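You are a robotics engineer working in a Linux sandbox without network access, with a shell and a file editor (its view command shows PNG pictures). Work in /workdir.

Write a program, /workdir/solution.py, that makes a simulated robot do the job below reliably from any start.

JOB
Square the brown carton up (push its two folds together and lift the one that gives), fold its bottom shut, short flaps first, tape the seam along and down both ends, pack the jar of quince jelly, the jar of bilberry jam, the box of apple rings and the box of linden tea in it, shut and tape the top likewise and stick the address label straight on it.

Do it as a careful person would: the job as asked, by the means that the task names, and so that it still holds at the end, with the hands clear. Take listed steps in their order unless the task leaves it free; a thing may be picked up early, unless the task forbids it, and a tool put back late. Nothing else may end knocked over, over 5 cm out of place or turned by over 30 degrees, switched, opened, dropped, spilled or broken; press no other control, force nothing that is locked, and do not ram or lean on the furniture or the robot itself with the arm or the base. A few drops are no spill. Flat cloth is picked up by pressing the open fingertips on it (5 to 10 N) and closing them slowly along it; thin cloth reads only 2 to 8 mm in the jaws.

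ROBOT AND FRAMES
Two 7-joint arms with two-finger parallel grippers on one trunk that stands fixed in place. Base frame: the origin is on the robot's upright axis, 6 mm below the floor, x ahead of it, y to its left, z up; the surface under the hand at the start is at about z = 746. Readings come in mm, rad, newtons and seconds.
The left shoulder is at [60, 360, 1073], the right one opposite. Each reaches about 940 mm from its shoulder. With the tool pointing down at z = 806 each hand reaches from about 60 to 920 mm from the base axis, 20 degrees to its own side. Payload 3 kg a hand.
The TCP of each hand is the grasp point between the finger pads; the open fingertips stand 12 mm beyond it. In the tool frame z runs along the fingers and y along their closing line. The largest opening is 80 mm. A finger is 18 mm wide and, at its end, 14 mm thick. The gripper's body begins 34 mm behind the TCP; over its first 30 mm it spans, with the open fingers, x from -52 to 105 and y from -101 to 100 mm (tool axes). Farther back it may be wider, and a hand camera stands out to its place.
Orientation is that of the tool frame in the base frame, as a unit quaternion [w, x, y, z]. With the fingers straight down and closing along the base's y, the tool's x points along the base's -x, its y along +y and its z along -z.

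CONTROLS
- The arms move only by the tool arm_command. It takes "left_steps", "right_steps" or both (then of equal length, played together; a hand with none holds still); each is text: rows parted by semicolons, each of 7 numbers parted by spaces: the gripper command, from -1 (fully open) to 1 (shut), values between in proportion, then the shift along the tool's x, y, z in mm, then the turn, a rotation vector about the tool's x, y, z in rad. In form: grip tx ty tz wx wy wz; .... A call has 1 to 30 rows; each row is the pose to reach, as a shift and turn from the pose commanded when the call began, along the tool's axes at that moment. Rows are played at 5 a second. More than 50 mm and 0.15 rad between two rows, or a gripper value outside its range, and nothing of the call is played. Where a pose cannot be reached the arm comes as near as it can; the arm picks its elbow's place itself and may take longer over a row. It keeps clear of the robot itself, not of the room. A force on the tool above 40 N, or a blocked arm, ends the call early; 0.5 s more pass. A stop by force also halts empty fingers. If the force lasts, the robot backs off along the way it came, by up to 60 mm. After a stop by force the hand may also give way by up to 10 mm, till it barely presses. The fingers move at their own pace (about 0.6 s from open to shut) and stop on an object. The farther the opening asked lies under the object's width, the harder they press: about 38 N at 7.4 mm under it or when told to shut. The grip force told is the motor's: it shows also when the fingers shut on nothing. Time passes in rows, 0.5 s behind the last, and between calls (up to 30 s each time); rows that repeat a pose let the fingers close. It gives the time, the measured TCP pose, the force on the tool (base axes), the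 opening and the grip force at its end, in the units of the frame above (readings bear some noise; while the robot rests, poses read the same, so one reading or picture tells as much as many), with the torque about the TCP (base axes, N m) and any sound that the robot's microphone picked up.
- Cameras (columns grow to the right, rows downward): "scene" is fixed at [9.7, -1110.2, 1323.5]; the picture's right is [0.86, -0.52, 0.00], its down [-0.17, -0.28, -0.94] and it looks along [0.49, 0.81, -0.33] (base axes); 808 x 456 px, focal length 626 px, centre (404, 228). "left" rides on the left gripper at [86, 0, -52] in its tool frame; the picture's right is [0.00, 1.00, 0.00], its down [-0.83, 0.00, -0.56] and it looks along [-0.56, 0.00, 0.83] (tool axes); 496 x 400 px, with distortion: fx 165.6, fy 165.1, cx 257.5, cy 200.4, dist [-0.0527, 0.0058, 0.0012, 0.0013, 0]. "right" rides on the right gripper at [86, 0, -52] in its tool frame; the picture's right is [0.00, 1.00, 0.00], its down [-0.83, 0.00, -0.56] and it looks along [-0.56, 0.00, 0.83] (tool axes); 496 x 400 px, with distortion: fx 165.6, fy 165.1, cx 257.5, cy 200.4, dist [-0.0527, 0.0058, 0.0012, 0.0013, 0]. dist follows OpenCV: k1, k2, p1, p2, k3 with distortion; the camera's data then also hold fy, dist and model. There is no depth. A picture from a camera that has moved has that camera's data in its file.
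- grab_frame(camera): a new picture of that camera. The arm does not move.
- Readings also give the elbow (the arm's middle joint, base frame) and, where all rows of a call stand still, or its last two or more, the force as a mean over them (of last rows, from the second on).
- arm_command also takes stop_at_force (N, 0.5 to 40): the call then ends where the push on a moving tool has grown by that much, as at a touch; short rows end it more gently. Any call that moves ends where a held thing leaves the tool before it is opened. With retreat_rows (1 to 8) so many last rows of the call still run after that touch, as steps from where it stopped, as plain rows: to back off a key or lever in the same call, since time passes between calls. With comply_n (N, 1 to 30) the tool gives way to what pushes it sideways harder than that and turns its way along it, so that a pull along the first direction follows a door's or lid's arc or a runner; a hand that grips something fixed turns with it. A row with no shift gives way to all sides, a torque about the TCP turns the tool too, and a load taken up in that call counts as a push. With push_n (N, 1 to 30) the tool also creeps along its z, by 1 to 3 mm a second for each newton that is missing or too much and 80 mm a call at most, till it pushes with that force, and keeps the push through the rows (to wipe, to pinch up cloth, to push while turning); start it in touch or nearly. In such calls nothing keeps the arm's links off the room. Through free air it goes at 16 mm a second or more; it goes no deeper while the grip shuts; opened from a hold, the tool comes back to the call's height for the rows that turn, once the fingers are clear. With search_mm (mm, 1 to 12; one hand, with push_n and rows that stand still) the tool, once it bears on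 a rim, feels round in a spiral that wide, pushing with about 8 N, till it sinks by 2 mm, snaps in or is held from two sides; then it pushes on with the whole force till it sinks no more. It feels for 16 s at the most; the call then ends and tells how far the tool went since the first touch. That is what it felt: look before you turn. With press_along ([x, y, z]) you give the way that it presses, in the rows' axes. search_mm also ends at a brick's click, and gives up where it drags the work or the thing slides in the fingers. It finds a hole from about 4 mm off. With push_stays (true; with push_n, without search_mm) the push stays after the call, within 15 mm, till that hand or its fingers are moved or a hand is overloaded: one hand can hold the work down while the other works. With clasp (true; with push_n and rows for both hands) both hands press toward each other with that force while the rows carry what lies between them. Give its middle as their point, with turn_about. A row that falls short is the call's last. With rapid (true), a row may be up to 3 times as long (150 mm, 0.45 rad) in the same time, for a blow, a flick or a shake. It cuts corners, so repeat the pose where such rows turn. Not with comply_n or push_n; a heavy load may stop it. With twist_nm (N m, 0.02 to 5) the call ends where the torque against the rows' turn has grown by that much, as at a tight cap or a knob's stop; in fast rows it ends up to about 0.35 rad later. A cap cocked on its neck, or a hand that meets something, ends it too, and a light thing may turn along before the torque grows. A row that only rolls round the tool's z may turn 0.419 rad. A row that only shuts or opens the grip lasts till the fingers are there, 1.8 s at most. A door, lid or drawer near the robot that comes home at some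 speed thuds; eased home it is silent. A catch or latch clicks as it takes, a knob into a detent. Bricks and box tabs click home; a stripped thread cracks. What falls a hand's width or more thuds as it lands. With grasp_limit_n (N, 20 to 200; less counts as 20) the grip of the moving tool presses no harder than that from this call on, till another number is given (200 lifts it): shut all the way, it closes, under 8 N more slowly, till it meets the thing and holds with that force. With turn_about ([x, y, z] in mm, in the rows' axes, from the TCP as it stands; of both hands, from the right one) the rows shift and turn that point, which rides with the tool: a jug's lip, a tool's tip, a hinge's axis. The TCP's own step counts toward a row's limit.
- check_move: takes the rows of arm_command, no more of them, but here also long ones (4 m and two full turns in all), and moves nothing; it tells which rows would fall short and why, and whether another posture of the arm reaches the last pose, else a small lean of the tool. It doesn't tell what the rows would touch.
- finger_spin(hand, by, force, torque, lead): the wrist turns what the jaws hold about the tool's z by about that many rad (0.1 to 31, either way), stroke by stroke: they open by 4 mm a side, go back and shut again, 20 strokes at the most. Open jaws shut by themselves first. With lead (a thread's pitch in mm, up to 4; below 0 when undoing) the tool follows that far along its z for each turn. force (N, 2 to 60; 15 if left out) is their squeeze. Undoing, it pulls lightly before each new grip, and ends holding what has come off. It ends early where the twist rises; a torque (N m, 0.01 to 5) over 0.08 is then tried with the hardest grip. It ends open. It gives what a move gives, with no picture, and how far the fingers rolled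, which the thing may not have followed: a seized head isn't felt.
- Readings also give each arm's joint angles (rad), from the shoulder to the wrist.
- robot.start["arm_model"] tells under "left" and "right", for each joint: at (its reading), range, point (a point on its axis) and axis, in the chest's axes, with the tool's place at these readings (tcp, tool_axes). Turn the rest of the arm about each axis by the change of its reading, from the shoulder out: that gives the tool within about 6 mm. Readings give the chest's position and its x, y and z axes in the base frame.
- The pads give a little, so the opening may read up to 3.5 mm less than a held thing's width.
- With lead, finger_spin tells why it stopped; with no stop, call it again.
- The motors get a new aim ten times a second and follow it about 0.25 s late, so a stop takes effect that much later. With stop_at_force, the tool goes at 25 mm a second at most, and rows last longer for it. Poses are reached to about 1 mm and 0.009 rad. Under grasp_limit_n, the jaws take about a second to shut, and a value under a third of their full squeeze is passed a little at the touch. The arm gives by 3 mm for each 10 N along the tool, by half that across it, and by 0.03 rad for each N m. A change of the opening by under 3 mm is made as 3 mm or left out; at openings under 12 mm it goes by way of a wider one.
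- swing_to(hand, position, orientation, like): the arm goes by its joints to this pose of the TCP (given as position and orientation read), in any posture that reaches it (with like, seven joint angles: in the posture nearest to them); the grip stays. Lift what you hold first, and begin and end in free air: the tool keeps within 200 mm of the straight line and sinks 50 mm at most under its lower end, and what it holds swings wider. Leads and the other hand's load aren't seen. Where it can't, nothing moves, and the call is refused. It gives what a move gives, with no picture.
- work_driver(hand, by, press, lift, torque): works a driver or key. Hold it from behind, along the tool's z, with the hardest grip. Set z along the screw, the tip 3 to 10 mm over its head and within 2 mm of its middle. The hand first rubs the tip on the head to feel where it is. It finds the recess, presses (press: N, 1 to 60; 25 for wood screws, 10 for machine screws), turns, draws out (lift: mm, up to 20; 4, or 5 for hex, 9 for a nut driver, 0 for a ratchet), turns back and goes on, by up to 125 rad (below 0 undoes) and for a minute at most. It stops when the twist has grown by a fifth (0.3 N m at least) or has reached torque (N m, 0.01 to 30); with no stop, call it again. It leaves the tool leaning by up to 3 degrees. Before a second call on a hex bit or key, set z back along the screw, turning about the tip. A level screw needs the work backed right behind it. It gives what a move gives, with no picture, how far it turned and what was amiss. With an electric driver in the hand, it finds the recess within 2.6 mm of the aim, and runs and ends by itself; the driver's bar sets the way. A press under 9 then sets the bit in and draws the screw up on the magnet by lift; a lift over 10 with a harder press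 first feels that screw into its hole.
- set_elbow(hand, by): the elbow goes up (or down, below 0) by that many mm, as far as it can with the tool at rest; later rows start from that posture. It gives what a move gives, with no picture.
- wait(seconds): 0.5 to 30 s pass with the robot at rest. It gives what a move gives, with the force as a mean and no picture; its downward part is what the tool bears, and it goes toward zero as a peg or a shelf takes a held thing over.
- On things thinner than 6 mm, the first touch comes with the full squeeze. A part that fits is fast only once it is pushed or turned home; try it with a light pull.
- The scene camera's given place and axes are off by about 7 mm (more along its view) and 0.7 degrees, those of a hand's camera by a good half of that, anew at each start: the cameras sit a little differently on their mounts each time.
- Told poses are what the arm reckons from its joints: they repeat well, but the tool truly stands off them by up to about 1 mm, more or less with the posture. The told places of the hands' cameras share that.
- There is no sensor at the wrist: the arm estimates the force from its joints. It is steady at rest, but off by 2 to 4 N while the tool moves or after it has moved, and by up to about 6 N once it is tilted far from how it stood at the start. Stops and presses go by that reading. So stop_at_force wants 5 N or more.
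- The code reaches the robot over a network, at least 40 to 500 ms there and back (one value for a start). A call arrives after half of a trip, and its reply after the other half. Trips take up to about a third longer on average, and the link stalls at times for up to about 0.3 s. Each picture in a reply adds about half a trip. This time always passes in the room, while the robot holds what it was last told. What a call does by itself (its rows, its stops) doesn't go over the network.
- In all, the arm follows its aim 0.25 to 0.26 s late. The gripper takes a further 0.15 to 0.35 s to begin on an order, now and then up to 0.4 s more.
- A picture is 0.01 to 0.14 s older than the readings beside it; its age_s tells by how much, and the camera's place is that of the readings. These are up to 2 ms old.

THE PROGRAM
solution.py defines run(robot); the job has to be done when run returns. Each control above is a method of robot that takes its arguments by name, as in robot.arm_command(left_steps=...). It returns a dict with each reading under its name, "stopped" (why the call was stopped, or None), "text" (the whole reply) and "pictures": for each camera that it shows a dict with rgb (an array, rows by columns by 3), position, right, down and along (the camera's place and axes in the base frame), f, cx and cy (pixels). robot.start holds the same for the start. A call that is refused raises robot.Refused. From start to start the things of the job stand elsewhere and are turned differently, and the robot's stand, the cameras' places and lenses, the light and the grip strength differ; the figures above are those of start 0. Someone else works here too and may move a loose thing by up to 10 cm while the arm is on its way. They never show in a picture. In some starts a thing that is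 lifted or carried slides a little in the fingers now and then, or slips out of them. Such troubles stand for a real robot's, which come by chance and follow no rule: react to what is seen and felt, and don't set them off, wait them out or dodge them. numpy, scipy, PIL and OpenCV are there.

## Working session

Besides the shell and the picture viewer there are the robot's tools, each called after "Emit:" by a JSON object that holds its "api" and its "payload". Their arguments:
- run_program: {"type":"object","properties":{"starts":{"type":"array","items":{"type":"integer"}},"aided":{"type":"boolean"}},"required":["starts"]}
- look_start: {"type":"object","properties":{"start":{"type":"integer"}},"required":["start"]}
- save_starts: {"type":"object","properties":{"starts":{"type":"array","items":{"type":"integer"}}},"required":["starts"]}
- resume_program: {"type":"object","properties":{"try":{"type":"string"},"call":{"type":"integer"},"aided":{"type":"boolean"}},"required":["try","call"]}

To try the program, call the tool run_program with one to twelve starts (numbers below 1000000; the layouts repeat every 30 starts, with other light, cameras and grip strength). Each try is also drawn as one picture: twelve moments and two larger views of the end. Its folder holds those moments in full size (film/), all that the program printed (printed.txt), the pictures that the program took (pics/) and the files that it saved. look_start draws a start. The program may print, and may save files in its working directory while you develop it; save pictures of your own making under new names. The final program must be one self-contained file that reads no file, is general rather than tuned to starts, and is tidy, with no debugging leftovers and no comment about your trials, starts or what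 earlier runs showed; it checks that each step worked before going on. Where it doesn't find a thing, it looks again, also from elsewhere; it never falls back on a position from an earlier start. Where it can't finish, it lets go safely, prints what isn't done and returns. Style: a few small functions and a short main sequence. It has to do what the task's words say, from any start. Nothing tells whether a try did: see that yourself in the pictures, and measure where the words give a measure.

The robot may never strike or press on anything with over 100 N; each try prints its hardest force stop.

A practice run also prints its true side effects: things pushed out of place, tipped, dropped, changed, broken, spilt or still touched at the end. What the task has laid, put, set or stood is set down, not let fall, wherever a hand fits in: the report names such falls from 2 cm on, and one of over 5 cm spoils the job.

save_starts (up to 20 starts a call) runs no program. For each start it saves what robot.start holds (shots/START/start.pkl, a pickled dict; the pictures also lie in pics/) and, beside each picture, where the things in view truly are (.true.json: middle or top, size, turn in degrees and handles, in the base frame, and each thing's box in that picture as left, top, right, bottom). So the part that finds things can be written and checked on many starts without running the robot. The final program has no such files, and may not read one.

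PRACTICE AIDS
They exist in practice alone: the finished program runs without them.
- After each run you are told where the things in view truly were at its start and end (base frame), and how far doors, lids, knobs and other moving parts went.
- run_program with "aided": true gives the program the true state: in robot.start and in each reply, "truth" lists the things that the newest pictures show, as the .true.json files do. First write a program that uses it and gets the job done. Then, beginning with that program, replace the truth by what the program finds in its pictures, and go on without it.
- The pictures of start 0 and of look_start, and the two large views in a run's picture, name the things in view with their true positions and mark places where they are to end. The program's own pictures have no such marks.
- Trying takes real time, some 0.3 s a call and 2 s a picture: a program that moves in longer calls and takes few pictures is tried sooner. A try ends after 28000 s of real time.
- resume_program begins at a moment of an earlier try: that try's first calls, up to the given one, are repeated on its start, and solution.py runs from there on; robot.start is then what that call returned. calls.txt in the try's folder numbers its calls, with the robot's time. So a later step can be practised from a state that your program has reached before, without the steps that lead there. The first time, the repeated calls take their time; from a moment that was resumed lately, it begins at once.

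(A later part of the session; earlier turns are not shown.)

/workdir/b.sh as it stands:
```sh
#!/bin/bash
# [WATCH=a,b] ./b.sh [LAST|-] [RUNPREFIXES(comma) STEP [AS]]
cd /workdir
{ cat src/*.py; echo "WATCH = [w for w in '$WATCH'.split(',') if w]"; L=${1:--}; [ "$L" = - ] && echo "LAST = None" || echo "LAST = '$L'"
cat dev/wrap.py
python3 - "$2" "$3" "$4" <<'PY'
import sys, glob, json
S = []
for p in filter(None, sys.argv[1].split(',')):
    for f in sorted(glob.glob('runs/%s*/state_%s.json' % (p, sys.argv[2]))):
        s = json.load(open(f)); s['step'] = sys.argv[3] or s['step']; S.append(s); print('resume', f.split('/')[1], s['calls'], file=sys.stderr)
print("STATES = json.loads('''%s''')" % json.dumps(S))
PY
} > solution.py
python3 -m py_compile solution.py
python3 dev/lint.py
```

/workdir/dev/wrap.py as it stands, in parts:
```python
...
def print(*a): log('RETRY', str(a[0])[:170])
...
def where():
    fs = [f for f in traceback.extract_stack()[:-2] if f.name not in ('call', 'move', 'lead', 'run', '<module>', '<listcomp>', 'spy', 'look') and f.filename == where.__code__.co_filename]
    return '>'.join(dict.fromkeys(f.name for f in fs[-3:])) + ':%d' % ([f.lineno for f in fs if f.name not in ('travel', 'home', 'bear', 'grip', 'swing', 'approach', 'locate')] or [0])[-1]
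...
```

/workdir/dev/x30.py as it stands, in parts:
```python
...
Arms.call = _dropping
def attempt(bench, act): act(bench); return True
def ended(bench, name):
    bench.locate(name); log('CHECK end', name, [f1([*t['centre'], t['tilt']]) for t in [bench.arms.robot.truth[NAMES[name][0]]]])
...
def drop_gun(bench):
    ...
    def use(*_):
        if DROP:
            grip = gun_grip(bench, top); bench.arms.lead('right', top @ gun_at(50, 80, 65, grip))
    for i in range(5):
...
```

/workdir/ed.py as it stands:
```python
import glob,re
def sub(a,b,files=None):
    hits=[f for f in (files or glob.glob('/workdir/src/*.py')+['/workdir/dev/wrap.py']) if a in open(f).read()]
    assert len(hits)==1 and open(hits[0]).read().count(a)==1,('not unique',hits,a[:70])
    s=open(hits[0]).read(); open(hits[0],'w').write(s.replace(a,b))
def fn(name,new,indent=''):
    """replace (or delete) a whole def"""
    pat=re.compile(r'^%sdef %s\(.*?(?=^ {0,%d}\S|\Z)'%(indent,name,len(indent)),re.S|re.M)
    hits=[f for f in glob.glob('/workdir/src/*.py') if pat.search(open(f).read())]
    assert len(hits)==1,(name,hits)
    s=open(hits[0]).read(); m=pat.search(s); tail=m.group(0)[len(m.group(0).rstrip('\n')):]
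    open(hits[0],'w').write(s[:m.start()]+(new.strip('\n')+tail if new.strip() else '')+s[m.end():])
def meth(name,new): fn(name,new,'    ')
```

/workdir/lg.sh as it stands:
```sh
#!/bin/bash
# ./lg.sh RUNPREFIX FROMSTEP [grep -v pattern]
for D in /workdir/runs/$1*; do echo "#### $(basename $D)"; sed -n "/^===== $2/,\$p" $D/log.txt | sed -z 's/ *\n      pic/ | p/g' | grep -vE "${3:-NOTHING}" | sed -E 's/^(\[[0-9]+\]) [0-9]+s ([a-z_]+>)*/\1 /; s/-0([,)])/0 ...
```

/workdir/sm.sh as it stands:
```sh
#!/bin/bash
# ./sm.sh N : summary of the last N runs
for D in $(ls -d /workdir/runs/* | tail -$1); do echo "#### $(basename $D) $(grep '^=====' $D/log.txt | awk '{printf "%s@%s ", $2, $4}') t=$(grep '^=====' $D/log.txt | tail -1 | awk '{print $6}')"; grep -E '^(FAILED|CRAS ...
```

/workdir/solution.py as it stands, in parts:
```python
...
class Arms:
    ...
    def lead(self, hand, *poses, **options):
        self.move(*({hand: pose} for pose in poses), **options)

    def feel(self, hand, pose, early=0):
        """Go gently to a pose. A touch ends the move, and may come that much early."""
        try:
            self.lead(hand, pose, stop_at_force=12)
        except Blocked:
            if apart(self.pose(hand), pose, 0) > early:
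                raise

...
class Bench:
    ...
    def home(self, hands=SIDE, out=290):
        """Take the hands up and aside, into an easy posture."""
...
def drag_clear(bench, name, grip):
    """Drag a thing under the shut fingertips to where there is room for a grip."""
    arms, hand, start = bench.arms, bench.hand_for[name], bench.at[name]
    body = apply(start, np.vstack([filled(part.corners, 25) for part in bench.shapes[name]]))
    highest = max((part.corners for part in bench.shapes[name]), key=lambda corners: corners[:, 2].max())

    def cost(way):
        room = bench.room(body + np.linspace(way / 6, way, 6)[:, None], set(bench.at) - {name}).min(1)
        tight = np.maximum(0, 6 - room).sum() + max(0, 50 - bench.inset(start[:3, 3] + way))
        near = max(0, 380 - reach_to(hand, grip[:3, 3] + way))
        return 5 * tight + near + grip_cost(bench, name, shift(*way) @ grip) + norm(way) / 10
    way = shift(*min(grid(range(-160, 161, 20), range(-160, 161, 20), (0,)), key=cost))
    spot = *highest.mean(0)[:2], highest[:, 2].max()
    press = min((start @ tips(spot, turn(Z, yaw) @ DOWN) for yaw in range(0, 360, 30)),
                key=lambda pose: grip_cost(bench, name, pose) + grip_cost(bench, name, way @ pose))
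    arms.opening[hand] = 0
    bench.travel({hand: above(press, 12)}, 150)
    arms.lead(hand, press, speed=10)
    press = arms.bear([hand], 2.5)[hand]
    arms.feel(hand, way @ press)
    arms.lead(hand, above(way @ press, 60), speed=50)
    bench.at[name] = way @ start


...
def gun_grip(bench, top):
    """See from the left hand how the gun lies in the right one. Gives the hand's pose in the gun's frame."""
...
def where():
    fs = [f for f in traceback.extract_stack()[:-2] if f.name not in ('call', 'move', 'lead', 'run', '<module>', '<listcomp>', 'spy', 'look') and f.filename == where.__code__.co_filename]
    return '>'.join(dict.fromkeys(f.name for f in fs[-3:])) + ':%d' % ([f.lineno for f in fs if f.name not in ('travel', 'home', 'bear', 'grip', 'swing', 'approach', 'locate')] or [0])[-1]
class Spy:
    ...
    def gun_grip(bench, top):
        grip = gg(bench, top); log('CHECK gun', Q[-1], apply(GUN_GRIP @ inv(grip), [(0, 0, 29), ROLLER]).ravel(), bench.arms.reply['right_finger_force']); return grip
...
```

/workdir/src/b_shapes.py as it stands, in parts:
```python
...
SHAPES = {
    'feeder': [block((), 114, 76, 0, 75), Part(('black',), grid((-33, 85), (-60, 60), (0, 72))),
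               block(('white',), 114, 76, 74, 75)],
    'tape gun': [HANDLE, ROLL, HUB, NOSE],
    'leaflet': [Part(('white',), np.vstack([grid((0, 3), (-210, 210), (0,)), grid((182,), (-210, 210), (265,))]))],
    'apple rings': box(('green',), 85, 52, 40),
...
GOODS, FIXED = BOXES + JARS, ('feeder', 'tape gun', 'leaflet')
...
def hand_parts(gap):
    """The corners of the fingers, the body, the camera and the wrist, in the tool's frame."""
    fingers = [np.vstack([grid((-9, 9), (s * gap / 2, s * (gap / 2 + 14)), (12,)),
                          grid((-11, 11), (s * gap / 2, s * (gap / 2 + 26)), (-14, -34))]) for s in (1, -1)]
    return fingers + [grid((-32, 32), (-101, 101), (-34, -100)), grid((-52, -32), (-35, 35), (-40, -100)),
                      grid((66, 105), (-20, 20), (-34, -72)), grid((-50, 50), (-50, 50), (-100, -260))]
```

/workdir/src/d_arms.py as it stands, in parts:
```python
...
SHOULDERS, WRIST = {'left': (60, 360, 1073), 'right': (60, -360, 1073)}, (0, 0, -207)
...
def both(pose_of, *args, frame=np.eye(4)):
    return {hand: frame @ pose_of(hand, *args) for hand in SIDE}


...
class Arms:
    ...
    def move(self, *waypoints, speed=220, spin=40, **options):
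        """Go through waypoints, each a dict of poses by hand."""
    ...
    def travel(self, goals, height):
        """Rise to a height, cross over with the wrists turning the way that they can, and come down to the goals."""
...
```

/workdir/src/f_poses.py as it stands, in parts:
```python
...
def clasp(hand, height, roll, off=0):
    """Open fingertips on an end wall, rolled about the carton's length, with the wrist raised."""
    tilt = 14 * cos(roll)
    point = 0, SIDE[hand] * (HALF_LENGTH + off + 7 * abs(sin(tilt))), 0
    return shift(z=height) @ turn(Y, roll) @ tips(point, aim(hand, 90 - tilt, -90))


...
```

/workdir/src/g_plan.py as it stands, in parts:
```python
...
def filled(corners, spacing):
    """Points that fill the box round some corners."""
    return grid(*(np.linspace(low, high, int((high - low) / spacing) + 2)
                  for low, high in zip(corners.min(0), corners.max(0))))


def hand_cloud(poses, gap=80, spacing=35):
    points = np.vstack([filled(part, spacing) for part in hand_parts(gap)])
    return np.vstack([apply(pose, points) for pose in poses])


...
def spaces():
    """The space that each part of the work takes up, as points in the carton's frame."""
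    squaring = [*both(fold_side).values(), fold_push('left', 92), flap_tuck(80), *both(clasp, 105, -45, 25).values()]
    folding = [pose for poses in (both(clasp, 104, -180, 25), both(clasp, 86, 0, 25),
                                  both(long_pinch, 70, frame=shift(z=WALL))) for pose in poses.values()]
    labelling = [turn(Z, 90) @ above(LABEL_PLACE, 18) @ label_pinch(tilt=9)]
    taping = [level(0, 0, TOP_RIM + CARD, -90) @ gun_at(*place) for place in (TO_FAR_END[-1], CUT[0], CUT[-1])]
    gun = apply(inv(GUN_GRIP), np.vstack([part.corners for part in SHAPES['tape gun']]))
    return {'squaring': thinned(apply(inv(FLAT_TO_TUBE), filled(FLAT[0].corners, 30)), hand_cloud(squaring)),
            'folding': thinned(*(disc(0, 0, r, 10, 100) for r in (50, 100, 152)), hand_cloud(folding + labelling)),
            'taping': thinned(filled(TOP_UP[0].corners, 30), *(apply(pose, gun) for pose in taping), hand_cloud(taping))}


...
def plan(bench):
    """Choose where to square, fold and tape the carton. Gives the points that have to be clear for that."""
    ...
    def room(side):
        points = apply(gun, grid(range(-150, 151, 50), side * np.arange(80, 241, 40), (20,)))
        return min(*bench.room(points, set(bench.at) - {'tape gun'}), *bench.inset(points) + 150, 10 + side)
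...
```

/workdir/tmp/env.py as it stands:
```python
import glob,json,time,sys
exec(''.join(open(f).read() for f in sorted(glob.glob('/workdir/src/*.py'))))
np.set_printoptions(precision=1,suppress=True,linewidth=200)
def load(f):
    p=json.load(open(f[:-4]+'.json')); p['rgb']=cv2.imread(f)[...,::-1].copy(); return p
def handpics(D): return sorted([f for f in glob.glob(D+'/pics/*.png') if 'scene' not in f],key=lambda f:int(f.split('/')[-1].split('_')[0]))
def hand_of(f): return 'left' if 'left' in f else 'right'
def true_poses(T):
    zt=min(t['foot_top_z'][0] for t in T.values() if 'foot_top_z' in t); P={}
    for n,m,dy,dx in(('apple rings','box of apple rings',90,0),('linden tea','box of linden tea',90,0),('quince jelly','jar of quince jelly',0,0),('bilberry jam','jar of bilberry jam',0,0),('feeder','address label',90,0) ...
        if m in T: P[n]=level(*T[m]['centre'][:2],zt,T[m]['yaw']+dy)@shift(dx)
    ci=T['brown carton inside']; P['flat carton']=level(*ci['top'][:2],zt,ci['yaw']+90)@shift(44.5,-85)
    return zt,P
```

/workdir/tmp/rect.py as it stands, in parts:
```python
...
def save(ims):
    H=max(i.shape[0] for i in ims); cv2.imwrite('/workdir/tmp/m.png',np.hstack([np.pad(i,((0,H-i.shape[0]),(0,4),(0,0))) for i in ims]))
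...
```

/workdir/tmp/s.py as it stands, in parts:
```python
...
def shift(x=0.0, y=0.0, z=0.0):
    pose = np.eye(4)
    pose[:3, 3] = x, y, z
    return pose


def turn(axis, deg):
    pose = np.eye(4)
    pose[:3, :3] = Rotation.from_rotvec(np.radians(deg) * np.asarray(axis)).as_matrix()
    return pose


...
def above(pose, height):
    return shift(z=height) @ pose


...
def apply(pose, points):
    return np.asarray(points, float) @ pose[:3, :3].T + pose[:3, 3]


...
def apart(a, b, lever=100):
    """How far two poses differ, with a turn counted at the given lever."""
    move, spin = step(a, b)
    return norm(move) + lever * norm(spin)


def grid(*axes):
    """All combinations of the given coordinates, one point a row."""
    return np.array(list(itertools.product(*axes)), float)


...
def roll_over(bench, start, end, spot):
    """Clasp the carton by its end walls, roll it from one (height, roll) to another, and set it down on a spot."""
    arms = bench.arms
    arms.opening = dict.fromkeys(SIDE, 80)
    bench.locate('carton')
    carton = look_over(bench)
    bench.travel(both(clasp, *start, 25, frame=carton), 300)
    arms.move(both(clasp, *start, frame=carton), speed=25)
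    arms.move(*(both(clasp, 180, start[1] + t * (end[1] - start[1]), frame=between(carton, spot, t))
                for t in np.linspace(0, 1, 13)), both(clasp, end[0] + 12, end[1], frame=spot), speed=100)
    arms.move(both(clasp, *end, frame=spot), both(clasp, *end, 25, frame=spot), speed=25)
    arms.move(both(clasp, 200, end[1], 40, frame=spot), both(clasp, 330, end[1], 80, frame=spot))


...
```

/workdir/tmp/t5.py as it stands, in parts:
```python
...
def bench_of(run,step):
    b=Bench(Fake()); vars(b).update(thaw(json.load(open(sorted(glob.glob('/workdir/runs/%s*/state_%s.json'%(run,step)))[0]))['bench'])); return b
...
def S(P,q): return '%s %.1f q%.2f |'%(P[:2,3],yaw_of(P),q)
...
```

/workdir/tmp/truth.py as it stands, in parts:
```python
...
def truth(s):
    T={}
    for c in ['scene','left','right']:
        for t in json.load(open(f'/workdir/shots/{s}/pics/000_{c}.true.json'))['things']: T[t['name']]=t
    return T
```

```bash
cd /workdir; T=22 W=170 ./sm.sh 6
```

```text
#### 101_start105 survey@0 make_room@20 square_up@108 stand_up@146 fold_bottom@164 drop_gun@203 end@565  t=1054.0
CHECK fallen apple rings (0.88,0.69,0.45,0.30) (85,52,40) (498.7,-345.4,-68.1) true ['(498,-345,767,22,0)']
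CHECK drop at (652,-499,1076)
CHECK fallen tape gun (0.86,0.24,0.27,0.08) (306,125,51) (718.0,-482.7,24.8) true ['(718,-481,776,25,0)']
CHECK end tape gun ['(718,-481,776,0)']
CHECK drop at (608,-170,1139)
CHECK fallen tape gun (0.27,0.52,0.23,0.18) (309,125,65) (692.1,-128.4,-137.4) true ['(692,-129,775,-137,176)']
CHECK end tape gun ['(610,-181,776,0)']
CHECK drop at (572,84,1186)
CHECK fallen tape gun (0.79,0.36,0.24,0.19) (306,125,51) (664.3,-196.9,-141.3) true ['(663,-198,776,-142,0)']
CHECK end tape gun ['(663,-198,776,0)']
CHECK drop at (657,-497,1035)
CHECK fallen tape gun (0.86,0.32,0.25,0.39) (306,125,51) (698.7,-474.4,37.1) true ['(699,-472,776,37,0)']
CHECK end tape gun ['(699,-472,776,0)']
CHECK drop at (599,-97,1153)
CHECK fallen tape gun (0.33,0.65,0.23,0.17) (309,125,65) (695.8,-80.2,-149.0) true ['(775,98,1162,4,90)']
CHECK end tape gun ['(610,-180,776,0)']
#### 101_start114 survey@0 make_room@20 square_up@89 stand_up@127  t=260.7
[48] _dropping:1759 R(318,-298,850) e(0,0,0) F(-2,-0,0) g30 ## stopped in row 5 (right hand): the held thing left the tool; the commanded pose is now the measured one
CHECK fallen apple rings (0.89,0.78,0.54,0.42) (85,52,40) (318.8,-301.8,10.4) true ['(319,-302,754,-80,0)']
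[136] _dropping:1759 L(591,153,847) e(0,0,0) F(2,-1,1) g80 R(498,-151,846) e(0,0,0) F(3,0,2) g80 ## stopped in row 25 (left hand): the force on the tool passed its limit 
FAILED stand_up stopped in row 25 (left hand): the force on the tool passed its limit at 48 N (the readings are from after the stop); the commanded pose is now the measur
#### 101_start16 survey@0 make_room@20 square_up@125 stand_up@162 fold_bottom@180 drop_gun@218  t=427.5
[66] _dropping:1759 R(697,-337,875) e(0,0,0) F(0,0,2) g40 ## stopped in row 6 (right hand): the held thing left the tool; the commanded pose is now the measured one
CHECK fallen apple rings (0.95,0.85,0.56,0.50) (85,52,40) (700.0,-342.5,14.6) true ['(699,-341,761,-75,0)']
CHECK drop at (710,-526,1070)
CHECK fallen tape gun (0.86,0.29,0.28,0.13) (306,125,51) (786.0,-525.3,27.0) true ['(786,-522,770,26,0)']
CHECK end tape gun ['(786,-522,770,0)']
CHECK drop at (620,17,1180)
 [337] in_place tape gun False (.08,.17) (620.5,16.9,1.3) true None
CHECK fallen tape gun (0.11) (306,125,51) (620.5,16.9,1.3) true ['(823,7,1157,0,90)']
FAILED drop_gun the tape gun is not to be seen
#### 101_start2 survey@0 make_room@20 square_up@74 stand_up@112 fold_bottom@130 drop_gun@168 end@571  t=1136.6
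CHECK drop at (593,-511,1074)
CHECK fallen tape gun (0.82,0.27,0.31,0.17) (306,125,51) (680.9,-521.1,35.9) true ['(682,-522,779,36,0)']
CHECK end tape gun ['(682,-522,779,0)']
[257] _dropping:1759 R(596,-509,838) e(0,0,0) F(2,0,1) g0 ## stopped in row 4 (right hand): the held thing left the tool; the commanded pose is now the measured one
CHECK fallen tape gun (0.77,0.39,0.26,0.09) (306,125,51) (626.8,-493.8,-2.1) true ['(628,-495,779,-3,0)']
CHECK drop at (586,-12,1189)
CHECK fallen tape gun (0.23,0.60,0.14,0.15) (309,125,65) (645.8,-304.7,-156.3) true ['(645,-306,777,-156,176)']
 [333] in_place tape gun False (.03,.41) (486.0,-244.4,-156.9) true (532,-290,777,167,176)
CHECK fallen tape gun (0.19,0.54,0.14,0.06) (309,125,65) (532.2,-288.4,166.9) true ['(532,-290,777,167,176)']
CHECK end tape gun ['(461,-330,779,0)']
CHECK drop at (596,-510,1074)
CHECK fallen tape gun (0.80,0.29,0.26,0.11) (306,125,51) (608.8,-540.5,-0.5) true ['(610,-541,779,-1,0)']
CHECK end tape gun ['(610,-541,779,0)']
CHECK drop at (598,-508,1074)
CHECK fallen tape gun (0.76,0.37,0.22,0.34) (306,125,51) (695.9,-565.1,-7.5) true ['(697,-567,779,-8,0)']
CHECK end tape gun ['(697,-567,779,0)']
CHECK drop at (590,-259,1135)
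CHECK fallen tape gun (0.80,0.17,0.19,0.15) (306,125,51) (680.0,-254.0,55.2) true ['(681,-254,779,55,0)']
CHECK end tape gun ['(562,-234,779,0)']
#### 101_start26 survey@0 make_room@20 square_up@56 stand_up@96 fold_bottom@114 drop_gun@153  t=327.2
CHECK drop at (485,-300,1114)
CHECK fallen tape gun (0.19,0.53,0.18,0.16) (309,125,65) (594.4,-148.3,-67.2) true ['(595,-147,771,-66,176)']
CHECK end tape gun ['(432,-239,773,0)']
CHECK drop at (526,64,1186)
CHECK fallen tape gun (0.64,0.22,0.17,0.41) (306,125,51) (256.7,-182.1,-116.8) true ['(727,85,1160,5,90)']
[315] _dropping:1759 R(286,-235,816) e(0,0,0) F(1,1,4) g0 ## stopped in row 2 (right hand): the force on the tool changed by as much as was asked; the commanded pose now 
 [323] in_place tape gun False (.12,.26) (285.3,-195.6,-102.3) true (295,-199,773,-116,0)
CHECK fallen tape gun (0.57,0.23,0.28,0.36) (306,125,51) (295.8,-197.7,-115.2) true ['(295,-199,773,-116,0)']
[355] _dropping:1759 R(302,-248,816) e(0,0,0) F(0,0,6) g0 ## stopped in row 1 (right hand): the force on the tool changed by as much as was asked; the commanded pose now 
[367] _dropping:1759 R(315,-263,816) e(0,0,0) F(0,2,6) g0 ## stopped in row 1 (right hand): the force on the tool changed by as much as was asked; the commanded pose now 
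[379] _dropping:1759 R(321,-268,816) e(0,0,0) F(2,0,-2) g0 ## stopped in row 1 (right hand): the force on the tool changed by as much as was asked; the commanded pose now
[395] _dropping:1759 R(466,-502,770) e(0,0,0) F(0,2,-4) g22 ## stopped in row 2 (right hand): the force on the tool changed by as much as was asked; the commanded pose no
CHECK end tape gun ['(329,-234,773,0)']
CHECK drop at (502,-178,1138)
 [443] in_place tape gun False (.00,.19) (501.7,-177.6,-10.1) true None
CHECK fallen tape gun (0.19) (306,125,51) (501.7,-177.6,-10.1) true ['(727,86,1160,10,90)']
FAILED drop_gun the tape gun is not to be seen
#### 101_start3 survey@0 make_room@20 square_up@74 stand_up@125 fold_bottom@143 drop_gun@181  t=344.3
[221] _dropping:1756 R(507,2,1175) e(0,0,0) F(-2,-0,-1) g69 ## stopped in row 5 (left hand): the force on the tool passed its limit at 64 N (the readings are from after t
FAILED drop_gun stopped in row 5 (left hand): the force on the tool passed its limit at 64 N (the readings are from after the stop) (hand on the other arm); the commanded
```

```bash
cd /workdir; W=230 ./lg.sh 101_start114 stand_up | tail -8; grep -h "^squaring" runs/101_start114/log.txt runs/101_start3/log.txt; W=200 ./lg.sh 101_start3 drop_gun | tail -28; grep -A1 "^\[136\]" runs/101_start114/log.txt | cut -c150-500
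```

```text
[128] _dropping:1759 L(470,290,1082) g80 R(470,-290,1082) g80 
 [132] see carton True (.63,.62) (546.1,-1.2,-17.1) true lb=43 w=85 c(545.0,-2.5,823.5) yaw-18
[133] _dropping:1759 L(546,199,1062) g80 R(546,-201,1062) g80 
 [135] see carton True (.79,.79) (545.9,0.4,-17.2) true lb=43 w=85 c(545.0,-2.5,823.5) yaw-18
[136] _dropping:1759 L(591,153,847) g80 R(498,-151,846) g80 ## stopped in row 25 (left hand): the force on the tool passed its limit at 48 N (the readings are from after the stop); the commanded pose is now the measured one
 q [[0.033, 0.744, -0.021, 1.909, 1.368, 1.553, -0.309], [0.234, 0.438, -0.12, 2.555, 2.098, 1.414, -0.635]]
FAILED stand_up stopped in row 25 (left hand): the force on the tool passed its limit at 48 N (the readings are from after the stop); the commanded pose is now the measured one
END lb=43 w=85 c(545.0,-2.5,823.5)
squaring(540.0,-5.0,-18.0) room 15 folding(470.0,-80.0,0.0) room 19 taping(512.5,92.5,99.0) room 26
squaring(540.0,25.0,3.0) room 25 folding(510.0,10.0,0.0) room 26 taping(512.5,92.5,99.0) room 56
[196] _dropping:1759 L(416,144,1008) g0 R(612,41,1010) g0 
[197] _dropping:1759 L(552,206,1043) g0 R(474,-25,1046) g0 
[198] _dropping:1759 L(470,290,1106) g80 R(470,-290,1106) g80 
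 [202] see carton True (.66,.70) (513.2,89.8,98.4) true fb=52 bb=52 w=88 c(512.5,91.0,884.0) yaw-81
[203] _dropping:1759 L(513,290,1086) g80 R(513,-110,1085) g80 
 [205] see carton True (.60,.53) (513.8,90.5,98.5) true fb=52 bb=52 w=88 c(512.5,91.0,884.0) yaw-81
[206] _dropping:1759 L(470,290,1105) g80 R(470,-290,1106) g80 
[209] _dropping:1759 R(393,-426,857) g80 
 [210] see tape gun True (.66,.67) (420.2,-412.5,-8.7) true (422,-412,777,-9,0)
[211] _dropping:1759 R(376,-423,817) g42 
[212] _dropping:1759 R(376,-423,772) g42 
[213] _dropping:1759 R(376,-423,772) g30 
[214] _dropping:1759 R(393,-425,773) g30 
[215] _dropping:1759 R(392,-425,772) g22 
[216] _dropping:1759 R(392,-425,872) g22 
[217] _dropping:1759 L(484,86,1218) g80 R(392,-425,1072) g22 
[218] _dropping:1759 R(704,123,1192) e(-1,0,0) F(0,1,-8) g22 
CHECK gun 0.509375 [ -2. -0. 29.8 140.3 -51.5 36.4] 33.8
[220] _dropping:1759 R(524,94,1186) e(2,-1,-2) F(8,4,-8) g25 
[221] _dropping:1756 R(507,2,1175) g69 ## stopped in row 5 (left hand): the force on the tool passed its limit at 64 N (the readings are from after the stop) (hand on the other arm); the commanded pos
 q [[0.042, -0.552, 0.595, 2.374, -0.326, 0.709, 0.89], [0.447, -0.106, -0.002, 2.15, 1.239, 1.094, 0.799]]
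[222] _dropping:1759 L(465,291,1102) e(-5,1,-4) F(0,-1,0) g80 R(475,-287,1100) e(5,3,-5) F(0,0,-1) g0 ## heard: thud
[225] _dropping:1759 R(392,-426,812) g0 
[226] _dropping:1759 R(392,-425,772) g0 
[227] _dropping:1759 R(392,-425,772) g22 
[228] _dropping:1759 R(376,-423,840) g22 
FAILED drop_gun stopped in row 5 (left hand): the force on the tool passed its limit at 64 N (the readings are from after the stop) (hand on the other arm); the commanded pose is now the measured one
END fb=52 bb=51 w=88 c(386.0,422.5,884.0) yaw85
rce on the tool passed its limit at 48 N (the readings are from after the stop); the commanded pose is now the measured one
```

```bash
cd /workdir; python3 - <<'E'
import glob
from PIL import Image
ims=[]
for r in ('114','3','26'):
    f=sorted(glob.glob(f'runs/101_start{r}/pics/*scene.png'),key=lambda f:int(f.split('/')[-1].split('_')[0]))[-1]; ims.append(Image.open(f).convert('RGB'))
f=sorted(glob.glob(f'runs/101_start26/pics/*right.png'),key=lambda f:int(f.split('/')[-1].split('_')[0]))[-1]; ims.append(Image.open(f).convert('RGB'))
M=Image.new('RGB',(1616,912))
for i,im in enumerate(ims): M.paste(im,(i%2*808,i//2*456))
M.resize((1400,790)).save('tmp/m.png')
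E
```

```text
(no output)
```

View /workdir/tmp/m.png

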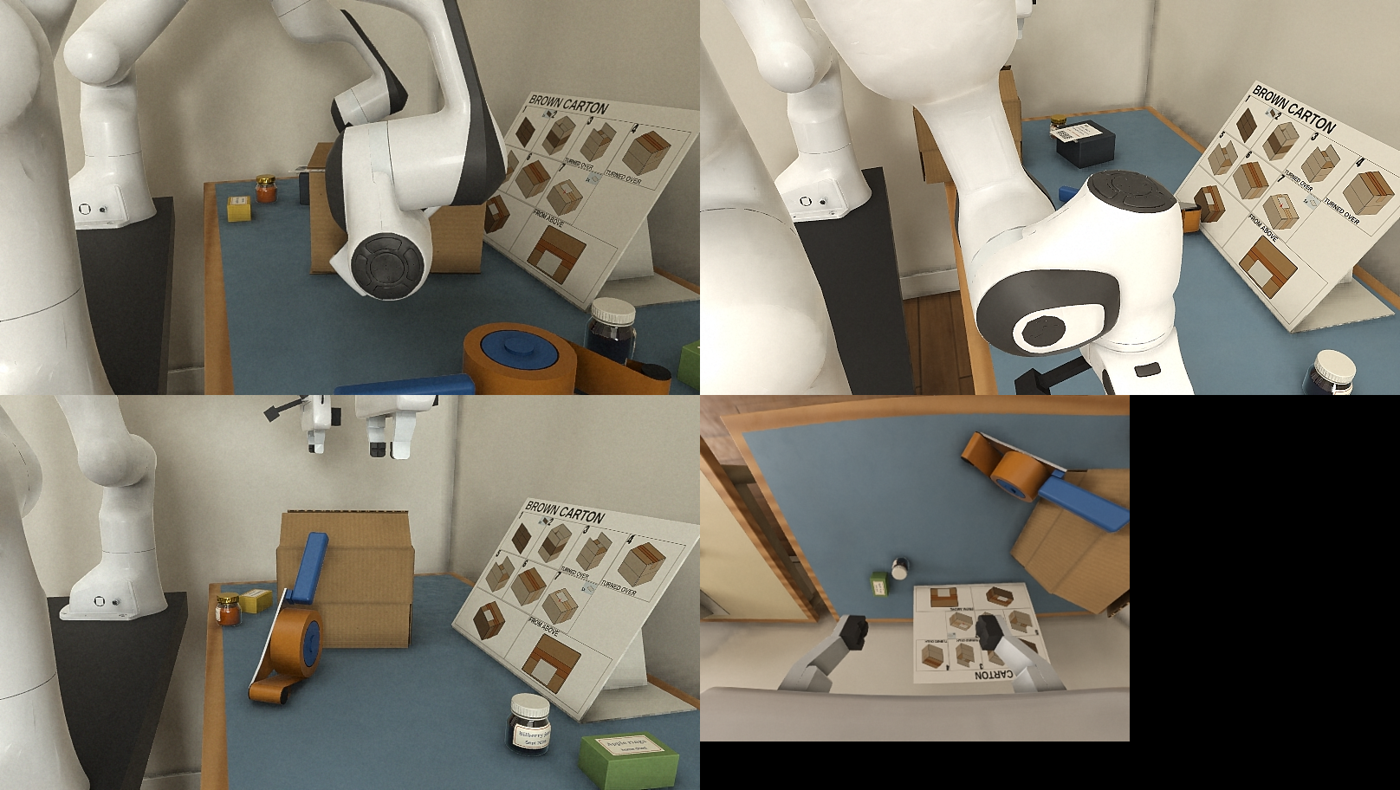

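```bash
cd /workdir/tmp; cat > t76.py <<'E'
from t5 import *
import pickle
S0=pickle.load(open(sorted(glob.glob('/workdir/shots/*/start.pkl'))[0],'rb'))
def fk(hand,q):
    M=S0['arm_model'][hand]; J=M['joints'] if isinstance(M,dict) and 'joints' in M else M
    T=shift(*S0['chest position']); pts=[]; ax=[]
    for j,a in zip(J,q):
        pts.append(apply(T,j['point'])); ax.append(T[:3,:3]@np.array(j['axis']))
        T=T@shift(*j['point'])@turn(j['axis'],np.degrees(a-j['at']))@shift(*-np.array(j['point']))
    return np.array(pts),np.array(ax),apply(T,M['tcp'])
if __name__=='__main__':
    b=bench_of('101_start114','stand_up')
    P,A,t=fk('left',[0.033, 0.744, -0.021, 1.909, 1.368, 1.553, -0.309]); print(b.top,t); print(np.c_[P,A*100,b.room(P,['feeder'])][3:])
    print(apply(b.at['feeder'],SHAPES['feeder'][1].corners)[1::2])
    c=b.at['carton']@clasp('left',105,-45,25); print(c[:3,3],apply(c,WRIST),b.room(hand_cloud([c],80,10),['feeder']).min())
    P,A,t=fk('right',[0.234, 0.438, -0.12, 2.555, 2.098, 1.414, -0.635]); print(np.c_[P,A*100][3:])
E
python3 t76.py; cd ..; grep -h "^squaring" runs/0[6-9]*_start{24,54,84}/log.txt 2>/dev/null; ls -d runs/*_start{24,54,84}
```

```text
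squaring(540.0,-5.0,-18.0) room 15 folding(470.0,-80.0,0.0) room 19 taping(512.5,92.5,99.0) room 27
runs/072_start54Traceback (most recent call last):
  File "/workdir/tmp/t76.py", line 13, in <module>
    P,A,t=fk('left',[0.033, 0.744, -0.021, 1.909, 1.368, 1.553, -0.309]); print(b.top,t); print(np.c_[P,A*100,b.room(P,['feeder'])][3:])
          ~~^^^^^^^^^^^^^^^^^^^^^^^^^^^^^^^^^^^^^^^^^^^^^^^^^^^^^^^^^^^^
  File "/workdir/tmp/t76.py", line 8, in fk
    pts.append(apply(T,j['point'])); ax.append(T[:3,:3]@np.array(j['axis']))
                       ~^^^^^^^^^
TypeError: string indices must be integers, not 'str'
ls: cannot access 'runs/*_start24': No such file or directory
ls: cannot access 'runs/*_start84': No such file or directory
```

```bash
cd /workdir/tmp; python3 - <<'E'
import pickle,glob
S0=pickle.load(open(sorted(glob.glob('/workdir/shots/*/start.pkl'))[0],'rb'))
print(str(S0['arm_model']['left'])[:700]); print([k for k in S0 if 'chest' in k])
E
cd ..; W=200 ./lg.sh 072_start54 stand_up | sed -n 2,10p; sed -n 120,150p runs/099_start114/calls.txt | grep -v grab | tr '\n' ';'
```

```text
{'at': [0.13718, 0.02077, 0.05794, 2.04134, -0.00157, 1.07949, 0.1953], 'range': [[-2.86234, 2.86234], [-1.72788, 1.72788], [-2.86234, 2.86234], [0.10472, 3.03687], [-2.86234, 2.86234], [-0.57596, 3.12414], [-3.64774, 2.07694]], 'point': [[60.0, 360.0, 0.0], [60.0, 360.0, 0.0], [66.5, 359.1, 315.9], [147.4, 343.1, 314.2], [517.7, 269.8, 205.9], [517.7, 269.8, 205.9], [604.1, 252.7, 98.9]], 'axis': [[0.0, 0.0, -1.0], [0.1368, 0.9906, 0.0], [-0.0205, 0.0028, -0.9998], [0.1939, 0.981, -0.0012], [-0.8649, 0.1715, 0.4717], [0.1946, 0.9809, 0.0001], [-0.0001, -0.0001, 1.0]], 'slides': [False, False, False, False, False, False, False], 'tcp': [604.1, 252.7, -1.1], 'tool_axes': [[-1.0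, 0.0005, -0.00
['chest position', 'chest axes']
===== stand_up call 109 t 239.7
 [114] see carton True (.66,.65) (548.3,-3.1,-15.5) true lb=41 w=85 c(545.5,-4.5,824.5) yaw-17
[115] travel:1079 L(549,197,1064) g80 R(548,-203,1064) g80 
 [117] see carton True (.76,.76) (547.2,-3.7,-17.4) true lb=41 w=85 c(545.5,-4.5,824.5) yaw-17
[118] travel:1067 L(593,147,842) e(0,-1,0) F(-2,5,-6) g80 R(498,-154,842) g80 
[119] roll_over:1068 L(587,129,842) e(2,5,0) F(-2,13,-6) g80 R(506,-134,843) e(0,-4,0) F(-1,-8,1) g80 
[120] roll_over:1069 L(488,57,886) e(1,4,0) F(-4,13,-4) g80 R(488,-217,885) e(1,-4,-1) F(2,-11,0) g80 
[121] roll_over:1071 L(488,78,874) e(0,0,0) F(-2,4,-6) g80 R(488,-238,874) g80 
[122] roll_over:1072 L(487,133,1068) e(0,0,0) F(-2,4,-6) g80 R(487,-293,1068) g80 
120 258.0 s arm_command;121 259.4 s swing_to;122 261.9 s arm_command;123 263.5 s arm_command;124 268.2 s arm_command;125 271.6 s arm_command;126 274.2 s arm_command;127 275.6 s swing_to;128 276.7 s swing_to;131 282.4 s arm_command;132 283.7 s arm_command;133 288.3 s arm_command;134 290.0 s arm_command;135 292.4 s arm_command;136 295.6 s arm_command;137 298.3 s arm_command;138 301.1 s arm_command;139 306.0 s arm_command;140 308.4 s arm_command;141 313.2 s arm_command;142 315.5 s arm_command;143 317.5 s arm_command;144 318.9 s arm_command;145 324.2 s arm_command;146 325.4 s swing_to;147 326.5 s swing_to;150 329.6 s arm_command;
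```

```bash
cd /workdir/tmp; python3 - <<'E'
s=open('t76.py').read()
s=s.replace("J=M['joints'] if isinstance(M,dict) and 'joints' in M else M","J=[dict(at=a,point=p,axis=np.array(x)/norm(x)) for a,p,x in zip(M['at'],M['point'],M['axis'])]")
open('t76.py','w').write(s)
E
python3 t76.py; cd ..; sed -n 100,120p runs/099_start114/calls.txt | grep -v grab | tr '\n' ';'; python3 - <<'E'
import glob
from PIL import Image
ims=[Image.open(sorted(glob.glob(f'runs/101_start114/pics/*{c}.png'),key=lambda f:int(f.split('/')[-1].split('_')[0]))[-1]).convert('RGB') for c in ('left','right')]
f=Image.open('runs/101_start114/film.png').crop((640,590,1280,1000))
M=Image.new('RGB',(1632,410)); M.paste(ims[0],(0,0)); M.paste(ims[1],(496,0)); M.paste(f,(992,0)); M.save('tmp/m.png')
E
```

```text
733.8393148053868 [590.8 152.8 846.3]
[[ 334.6  352.7 1249.7    1.8  100.     1.4  440.9]
 [ 587.8  352.6  949.6  -47.    -0.4   88.3  140.7]
 [ 587.8  352.6  949.6  -86.1   22.3  -45.7  140.7]
 [ 609.5  250.2  858.7   18.7   97.5   12.4   75.9]]
[[441.1 346.4 805.8]
 [498.9 451.5 805.8]
 [544.5 289.5 805.8]
 [602.3 394.7 805.8]]
[589.7 153.5 840.3] [622.4 356.4 865.5] 10.598306840653862
[[ 264.8 -321.2 1324.5  -12.5   99.1   -5.1]
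 [ 405.5 -322.3  957.7   15.6   -3.1  -98.7]
 [ 405.5 -322.3  957.7   91.   -38.5   15.6]
 [ 457.1 -240.7  858.4   40.5   90.6  -12.3]]
102 227.0 s arm_command;103 229.0 s arm_command;104 233.5 s arm_command;105 236.3 s arm_command;106 238.4 s arm_command;107 243.8 s arm_command;108 244.8 s swing_to;109 245.9 s swing_to;112 248.6 s arm_command;113 249.6 s swing_to;114 250.6 s swing_to;117 254.1 s arm_command;120 258.0 s arm_command;
```

View /workdir/tmp/m.png

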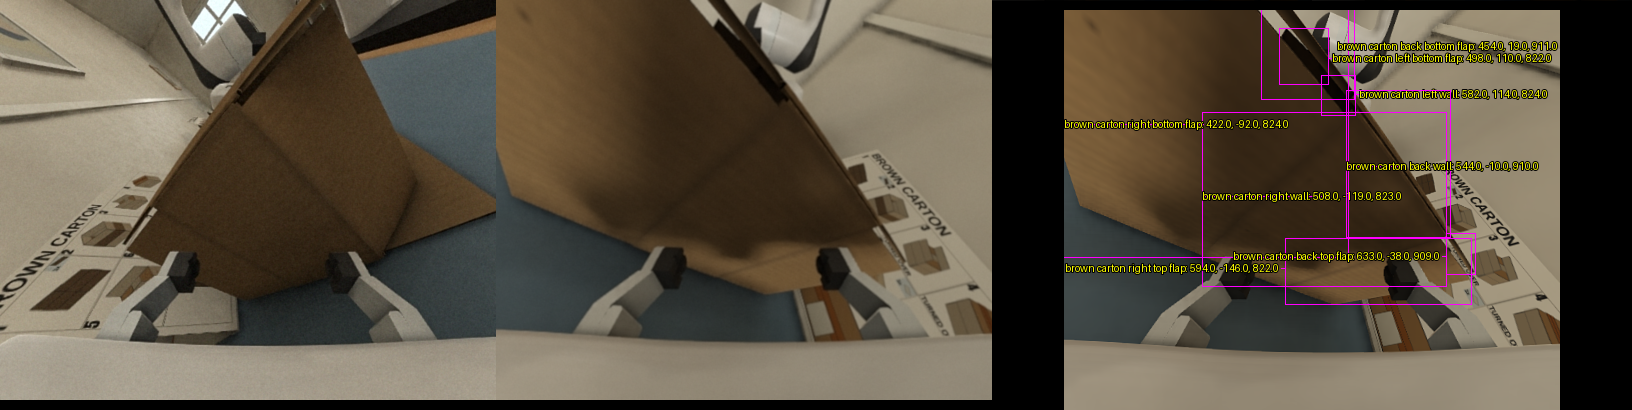

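```bash
cd /workdir/tmp; cat > t77.py <<'E'
from t5 import *
for r in ('101_start114','072_start54'):
    b=bench_of(r,'stand_up'); 
    c=b.at['carton']@clasp('left',105,-45,25)
    c[:3,3]={'101_start114':(591,153,842),'072_start54':(593,147,842)}[r]
    print(r,b.top,[round(b.room(apply(c,filled(p,5)),['feeder']).min()) for p in hand_parts(80)])
    F=apply(inv(c)@b.at['feeder'],SHAPES['feeder'][1].corners); print(F[F[:,2].argsort()].round()[::-1].tolist())
T=json.load(open('/workdir/runs/101_start114/truth.json')); print(T['label feeder'])
R={}
for f in sorted(glob.glob('/workdir/runs/0[789]*/state_square_up.json')+glob.glob('/workdir/runs/1*/state_square_up.json')):
    r=f.split('/')[-2]; R[int(r.split('start')[1])%30]=r
sp=spaces()
for k in sorted(R):
    b=bench_of(R[k],'square_up'); o=''
    for w in sp:
        rooms=[round(b.room(apply(b.spots[w],sp[w]),[n]).min()) for n in FIXED]
        if min(rooms)<22: o+=' %s %s %s'%(w,S(b.spots[w],0)[:-8],rooms)
    if o: print(k,o)
E
python3 t77.py
```

```text
101_start114 733.8393148053868 [69, 116, 15, 70, 74, 11]
[[-38.0, 135.0, -113.0], [12.0, 84.0, -122.0], [38.0, 216.0, -153.0], [88.0, 166.0, -161.0], [-76.0, 116.0, -225.0], [-26.0, 66.0, -234.0], [-1.0, 198.0, -265.0], [50.0, 147.0, -274.0]]
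072_start54 735.8057091139798 [73, 121, 18, 75, 73, 14]
[[-34.0, 137.0, -118.0], [16.0, 86.0, -127.0], [43.0, 219.0, -156.0], [93.0, 168.0, -164.0], [-71.0, 120.0, -231.0], [-21.0, 69.0, -240.0], [6.0, 202.0, -268.0], [56.0, 151.0, -277.0]]
{'name': 'label feeder', 'centre': [521.0, 370.0, 772.0], 'size': [120.0, 118.0, 75.0], 'yaw': -119.0, 'tilt': 0, 'foot_top_z': [734.0, 809.0]}
2  taping [574.  -13.3] 88.0 [13, 191, 46]
12  taping [513.4  62.8] 97.0 [19, 263, 43]
23  squaring [435.  40.] 0.0 [17, 15, 77] folding [500. -70.] 0.0 [19, 17, 23]
24  squaring [540.  -5.] -18.0 [15, 17, 21] folding [470. -80.] 0.0 [20, 19, 88]
26  squaring [450. -50.] -3.0 [15, 15, 111] folding [440. -60.] 0.0 [15, 33, 121]
```

```bash
cd /workdir; python3 - <<'E'
from ed import *
sub('''    return fingers + [grid((-32, 32), (-101, 101), (-34, -100)), grid((-52, -32), (-35, 35), (-40, -100)),
                      grid((66, 105), (-20, 20), (-34, -72)), grid((-50, 50), (-50, 50), (-100, -260))]''',
'''    return fingers + [grid((-32, 32), (-101, 101), (-34, -100)), grid((-52, -32), (-35, 35), (-40, -100)),
                      grid((66, 105), (-20, 20), (-34, -72)), grid((-50, 50), (-50, 50), (-100, -260)),
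                      grid((-22, 22), (-90, 90), (-100, -134))]''')
E
grep -n "hand_parts" src/*.py
cd tmp; cat > t78.py <<'E'
from t5 import *
from multiprocessing import Pool
R={}
for f in sorted(glob.glob('/workdir/runs/0[789]*/state_square_up.json')+glob.glob('/workdir/runs/1*/state_square_up.json')):
    r=f.split('/')[-2]; R[int(r.split('start')[1])%30]=r
sp=spaces()
def test(k):
    b=bench_of(R[k],'square_up'); o=''; old=b.spots; plan(b)
    fine={'squaring':hand_cloud(both(clasp,105,-45,25).values(),80,8),'folding':hand_cloud([*both(clasp,104,-180,25).values(),*both(clasp,86,0,25).values()],80,8)}
    for w in fine:
        rooms=[round(b.room(apply(b.spots[w],sp[w]),[n]).min()) for n in FIXED]
        if min(rooms)<22 or apart(old[w],b.spots[w])>25: o+='\n %d %s %s -> %s %s clasp %s'%(k,w,S(old[w],0)[:-8],S(b.spots[w],0)[:-8],rooms,[round(b.room(apply(b.spots[w],fine[w]),[n]).min()) for n in FIXED])
    return o
print(*Pool(4).map(test,sorted(R)),sep='')
E
time python3 t78.py
```

```text
src/b_shapes.py:88:def hand_parts(gap):
src/c_vision.py:21:        for finger in hand_parts(gap)[:2]:
src/g_plan.py:19:    points = np.vstack([filled(part, spacing) for part in hand_parts(gap)])

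 23 squaring [435.  40.] 0.0 -> [435.  40.] 0.0 [17, 15, 77] clasp [10, 35, 204]
 23 folding [500. -70.] 0.0 -> [500. -70.] 0.0 [19, 17, 23] clasp [18, 13, 90]
 24 squaring [540.  -5.] -18.0 -> [435.  10.] 0.0 [9, 11, 112] clasp [7, 24, 241]
 24 folding [470. -80.] 0.0 -> [470. -80.] 0.0 [20, 19, 88] clasp [17, 17, 150]
 26 squaring [450. -50.] -3.0 -> [450. -50.] -3.0 [15, 15, 111] clasp [14, 30, 229]
 26 folding [440. -60.] 0.0 -> [440. -60.] 0.0 [15, 33, 121] clasp [5, 28, 189]
real	0m27.042s
user	0m53.233s
sys	0m0.099s
```

```bash
cd /workdir; python3 - <<'E'
from ed import *
sub('''    bench.travel(both(clasp, *start, 25, frame=carton), 300)
    arms.move(both(clasp, *start, frame=carton), speed=25)
''','''    bench.travel(both(clasp, *start, 25, frame=above(carton, 50)), 300)
    arms.move(both(clasp, *start, 11, frame=carton), both(clasp, *start, frame=carton), speed=25)
''')
sub('''    arms.move(both(clasp, *end, frame=spot), both(clasp, *end, 25, frame=spot), speed=25)
''','''    arms.move(*(both(clasp, *end, off, frame=above(spot, rise)) for off, rise in ((0, 0), (14, 0), (25, 40))), speed=25)
''')
sub("both(clasp, 105, -45, 25)","both(clasp, 105, -45, 18)")
sub("both(clasp, 104, -180, 25), both(clasp, 86, 0, 25)","both(clasp, 104, -180, 18), both(clasp, 86, 0, 18)")
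E
cd tmp; sed -i 's/clasp,105,-45,25/clasp,105,-45,11/; s/clasp,104,-180,25/clasp,104,-180,11/; s/clasp,86,0,25/clasp,86,0,14/' t78.py; python3 t78.py
```

```text
 0 folding [540. -80.] 0.0 -> [540. -60.] 0.0 [17, 55, 151] clasp [5, 56, 217]
 17 folding [480.  10.] 0.0 -> [490. -20.] 0.0 [26, 35, 138] clasp [23, 27, 209]
 23 squaring [435.  40.] 0.0 -> [435.  55.] 0.0 [19, 21, 78] clasp [10, 48, 205]
 23 folding [500. -70.] 0.0 -> [460. -60.] 0.0 [20, 19, 56] clasp [20, 17, 124]
 24 squaring [540.  -5.] -18.0 -> [435.  10.] 0.0 [12, 11, 112] clasp [7, 37, 241]
 24 folding [470. -80.] 0.0 -> [440. -70.] 0.0 [24, 25, 113] clasp [20, 23, 176]
 26 squaring [450. -50.] -3.0 -> [450. -50.] -3.0 [15, 15, 111] clasp [15, 42, 230]
 26 folding [440. -60.] 0.0 -> [440. -50.] 0.0 [13, 35, 121] clasp [6, 34, 189]
```

```bash
cd /workdir; python3 - <<'E'
from ed import *
fn('hand_cloud','''
def hand_cloud(poses, gap=80, spacing=12):
    points = np.vstack([filled(part, spacing) for part in hand_parts(gap)])
    return np.vstack([apply(pose, points) for pose in poses])
''')
fn('thinned','''
def thinned(*clouds):
    """Fewer points for the same space; they stay dense near the table, where things stand."""
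    points = np.vstack(clouds)
    cells = np.where(points[:, 2:] < 90, 12, 36)
    return points[np.unique((points / cells).round() * cells, axis=0, return_index=True)[1]]
''')
E
cd tmp; time python3 t78.py; python3 - <<'E'
from t5 import *
b=bench_of('101_start114','make_room'); t=time.time(); print({k:len(v) for k,v in spaces().items()},time.time()-t); t=time.time(); print(len(plan(b)),time.time()-t)
E
```

```text
 0 folding [540. -80.] 0.0 -> [540. -90.] 0.0 [16, 56, 150] clasp [18, 53, 215]
 3 squaring [540.  25.] 3.0 -> [525.  40.] 6.0 [26, 28, 33] clasp [45, 26, 170]
 18 squaring [465. -35.] -6.0 -> [450. -35.] -3.0 [20, 25, 144] clasp [30, 51, 259]
 18 folding [450. -50.] 0.0 -> [450. -80.] 0.0 [29, 34, 152] clasp [25, 35, 213]
 20 squaring [465.  25.] -3.0 -> [450.  55.] 3.0 [33, 49, 43] clasp [68, 69, 176]
 21 folding [500. -20.] 0.0 -> [480.   0.] 0.0 [31, 34, 152] clasp [31, 36, 213]
 23 squaring [435.  40.] 0.0 -> [435.  40.] 0.0 [12, 14, 77] clasp [12, 44, 205]
 23 folding [500. -70.] 0.0 -> [440. -60.] 0.0 [24, 20, 73] clasp [21, 19, 140]
 24 squaring [540.  -5.] -18.0 -> [435.  10.] 0.0 [9, 10, 112] clasp [7, 37, 241]
 24 folding [470. -80.] 0.0 -> [440. -70.] 0.0 [26, 23, 113] clasp [20, 23, 176]
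 25 squaring [525.  40.] 6.0 -> [525.  10.] -3.0 [32, 26, 79] clasp [35, 52, 209]
 26 squaring [450. -50.] -3.0 -> [450. -50.] -3.0 [15, 13, 111] clasp [15, 42, 230]
 26 folding [440. -60.] 0.0 -> [440. -90.] 0.0 [14, 25, 122] clasp [14, 25, 190]
 28 squaring [465.  10.] -3.0 -> [435.  10.] 0.0 [36, 26, 49] clasp [35, 34, 176]
{'squaring': 3118, 'folding': 1919, 'taping': 1246} 0.03663301467895508
9745 4.503067970275879
real	1m9.524s
user	2m17.202s
sys	0m0.168s
```

```bash
cd /workdir; python3 - <<'E'
from ed import *
sub("    arms.feel(hand, way @ press)\n","    arms.lead(hand, way @ press, stop_at_force=25)\n")
sub("not in ('call', 'move',","not in ('_dropping', 'call', 'move',")
s=open('dev/x30.py').read()
s=s.replace("def attempt(bench, act): act(bench); return True\n","")
s=s.replace("grip = gun_grip(bench, top); bench","grip = gun_grip(bench, top); bench.home(['left'], 400); bench")
open('dev/x30.py','w').write(s)
E
./b.sh; cat dev/x30.py >> solution.py; echo "STEPS[1] = drop_goods" >> solution.py; python3 -m py_compile solution.py
```

```text
(no output)
```

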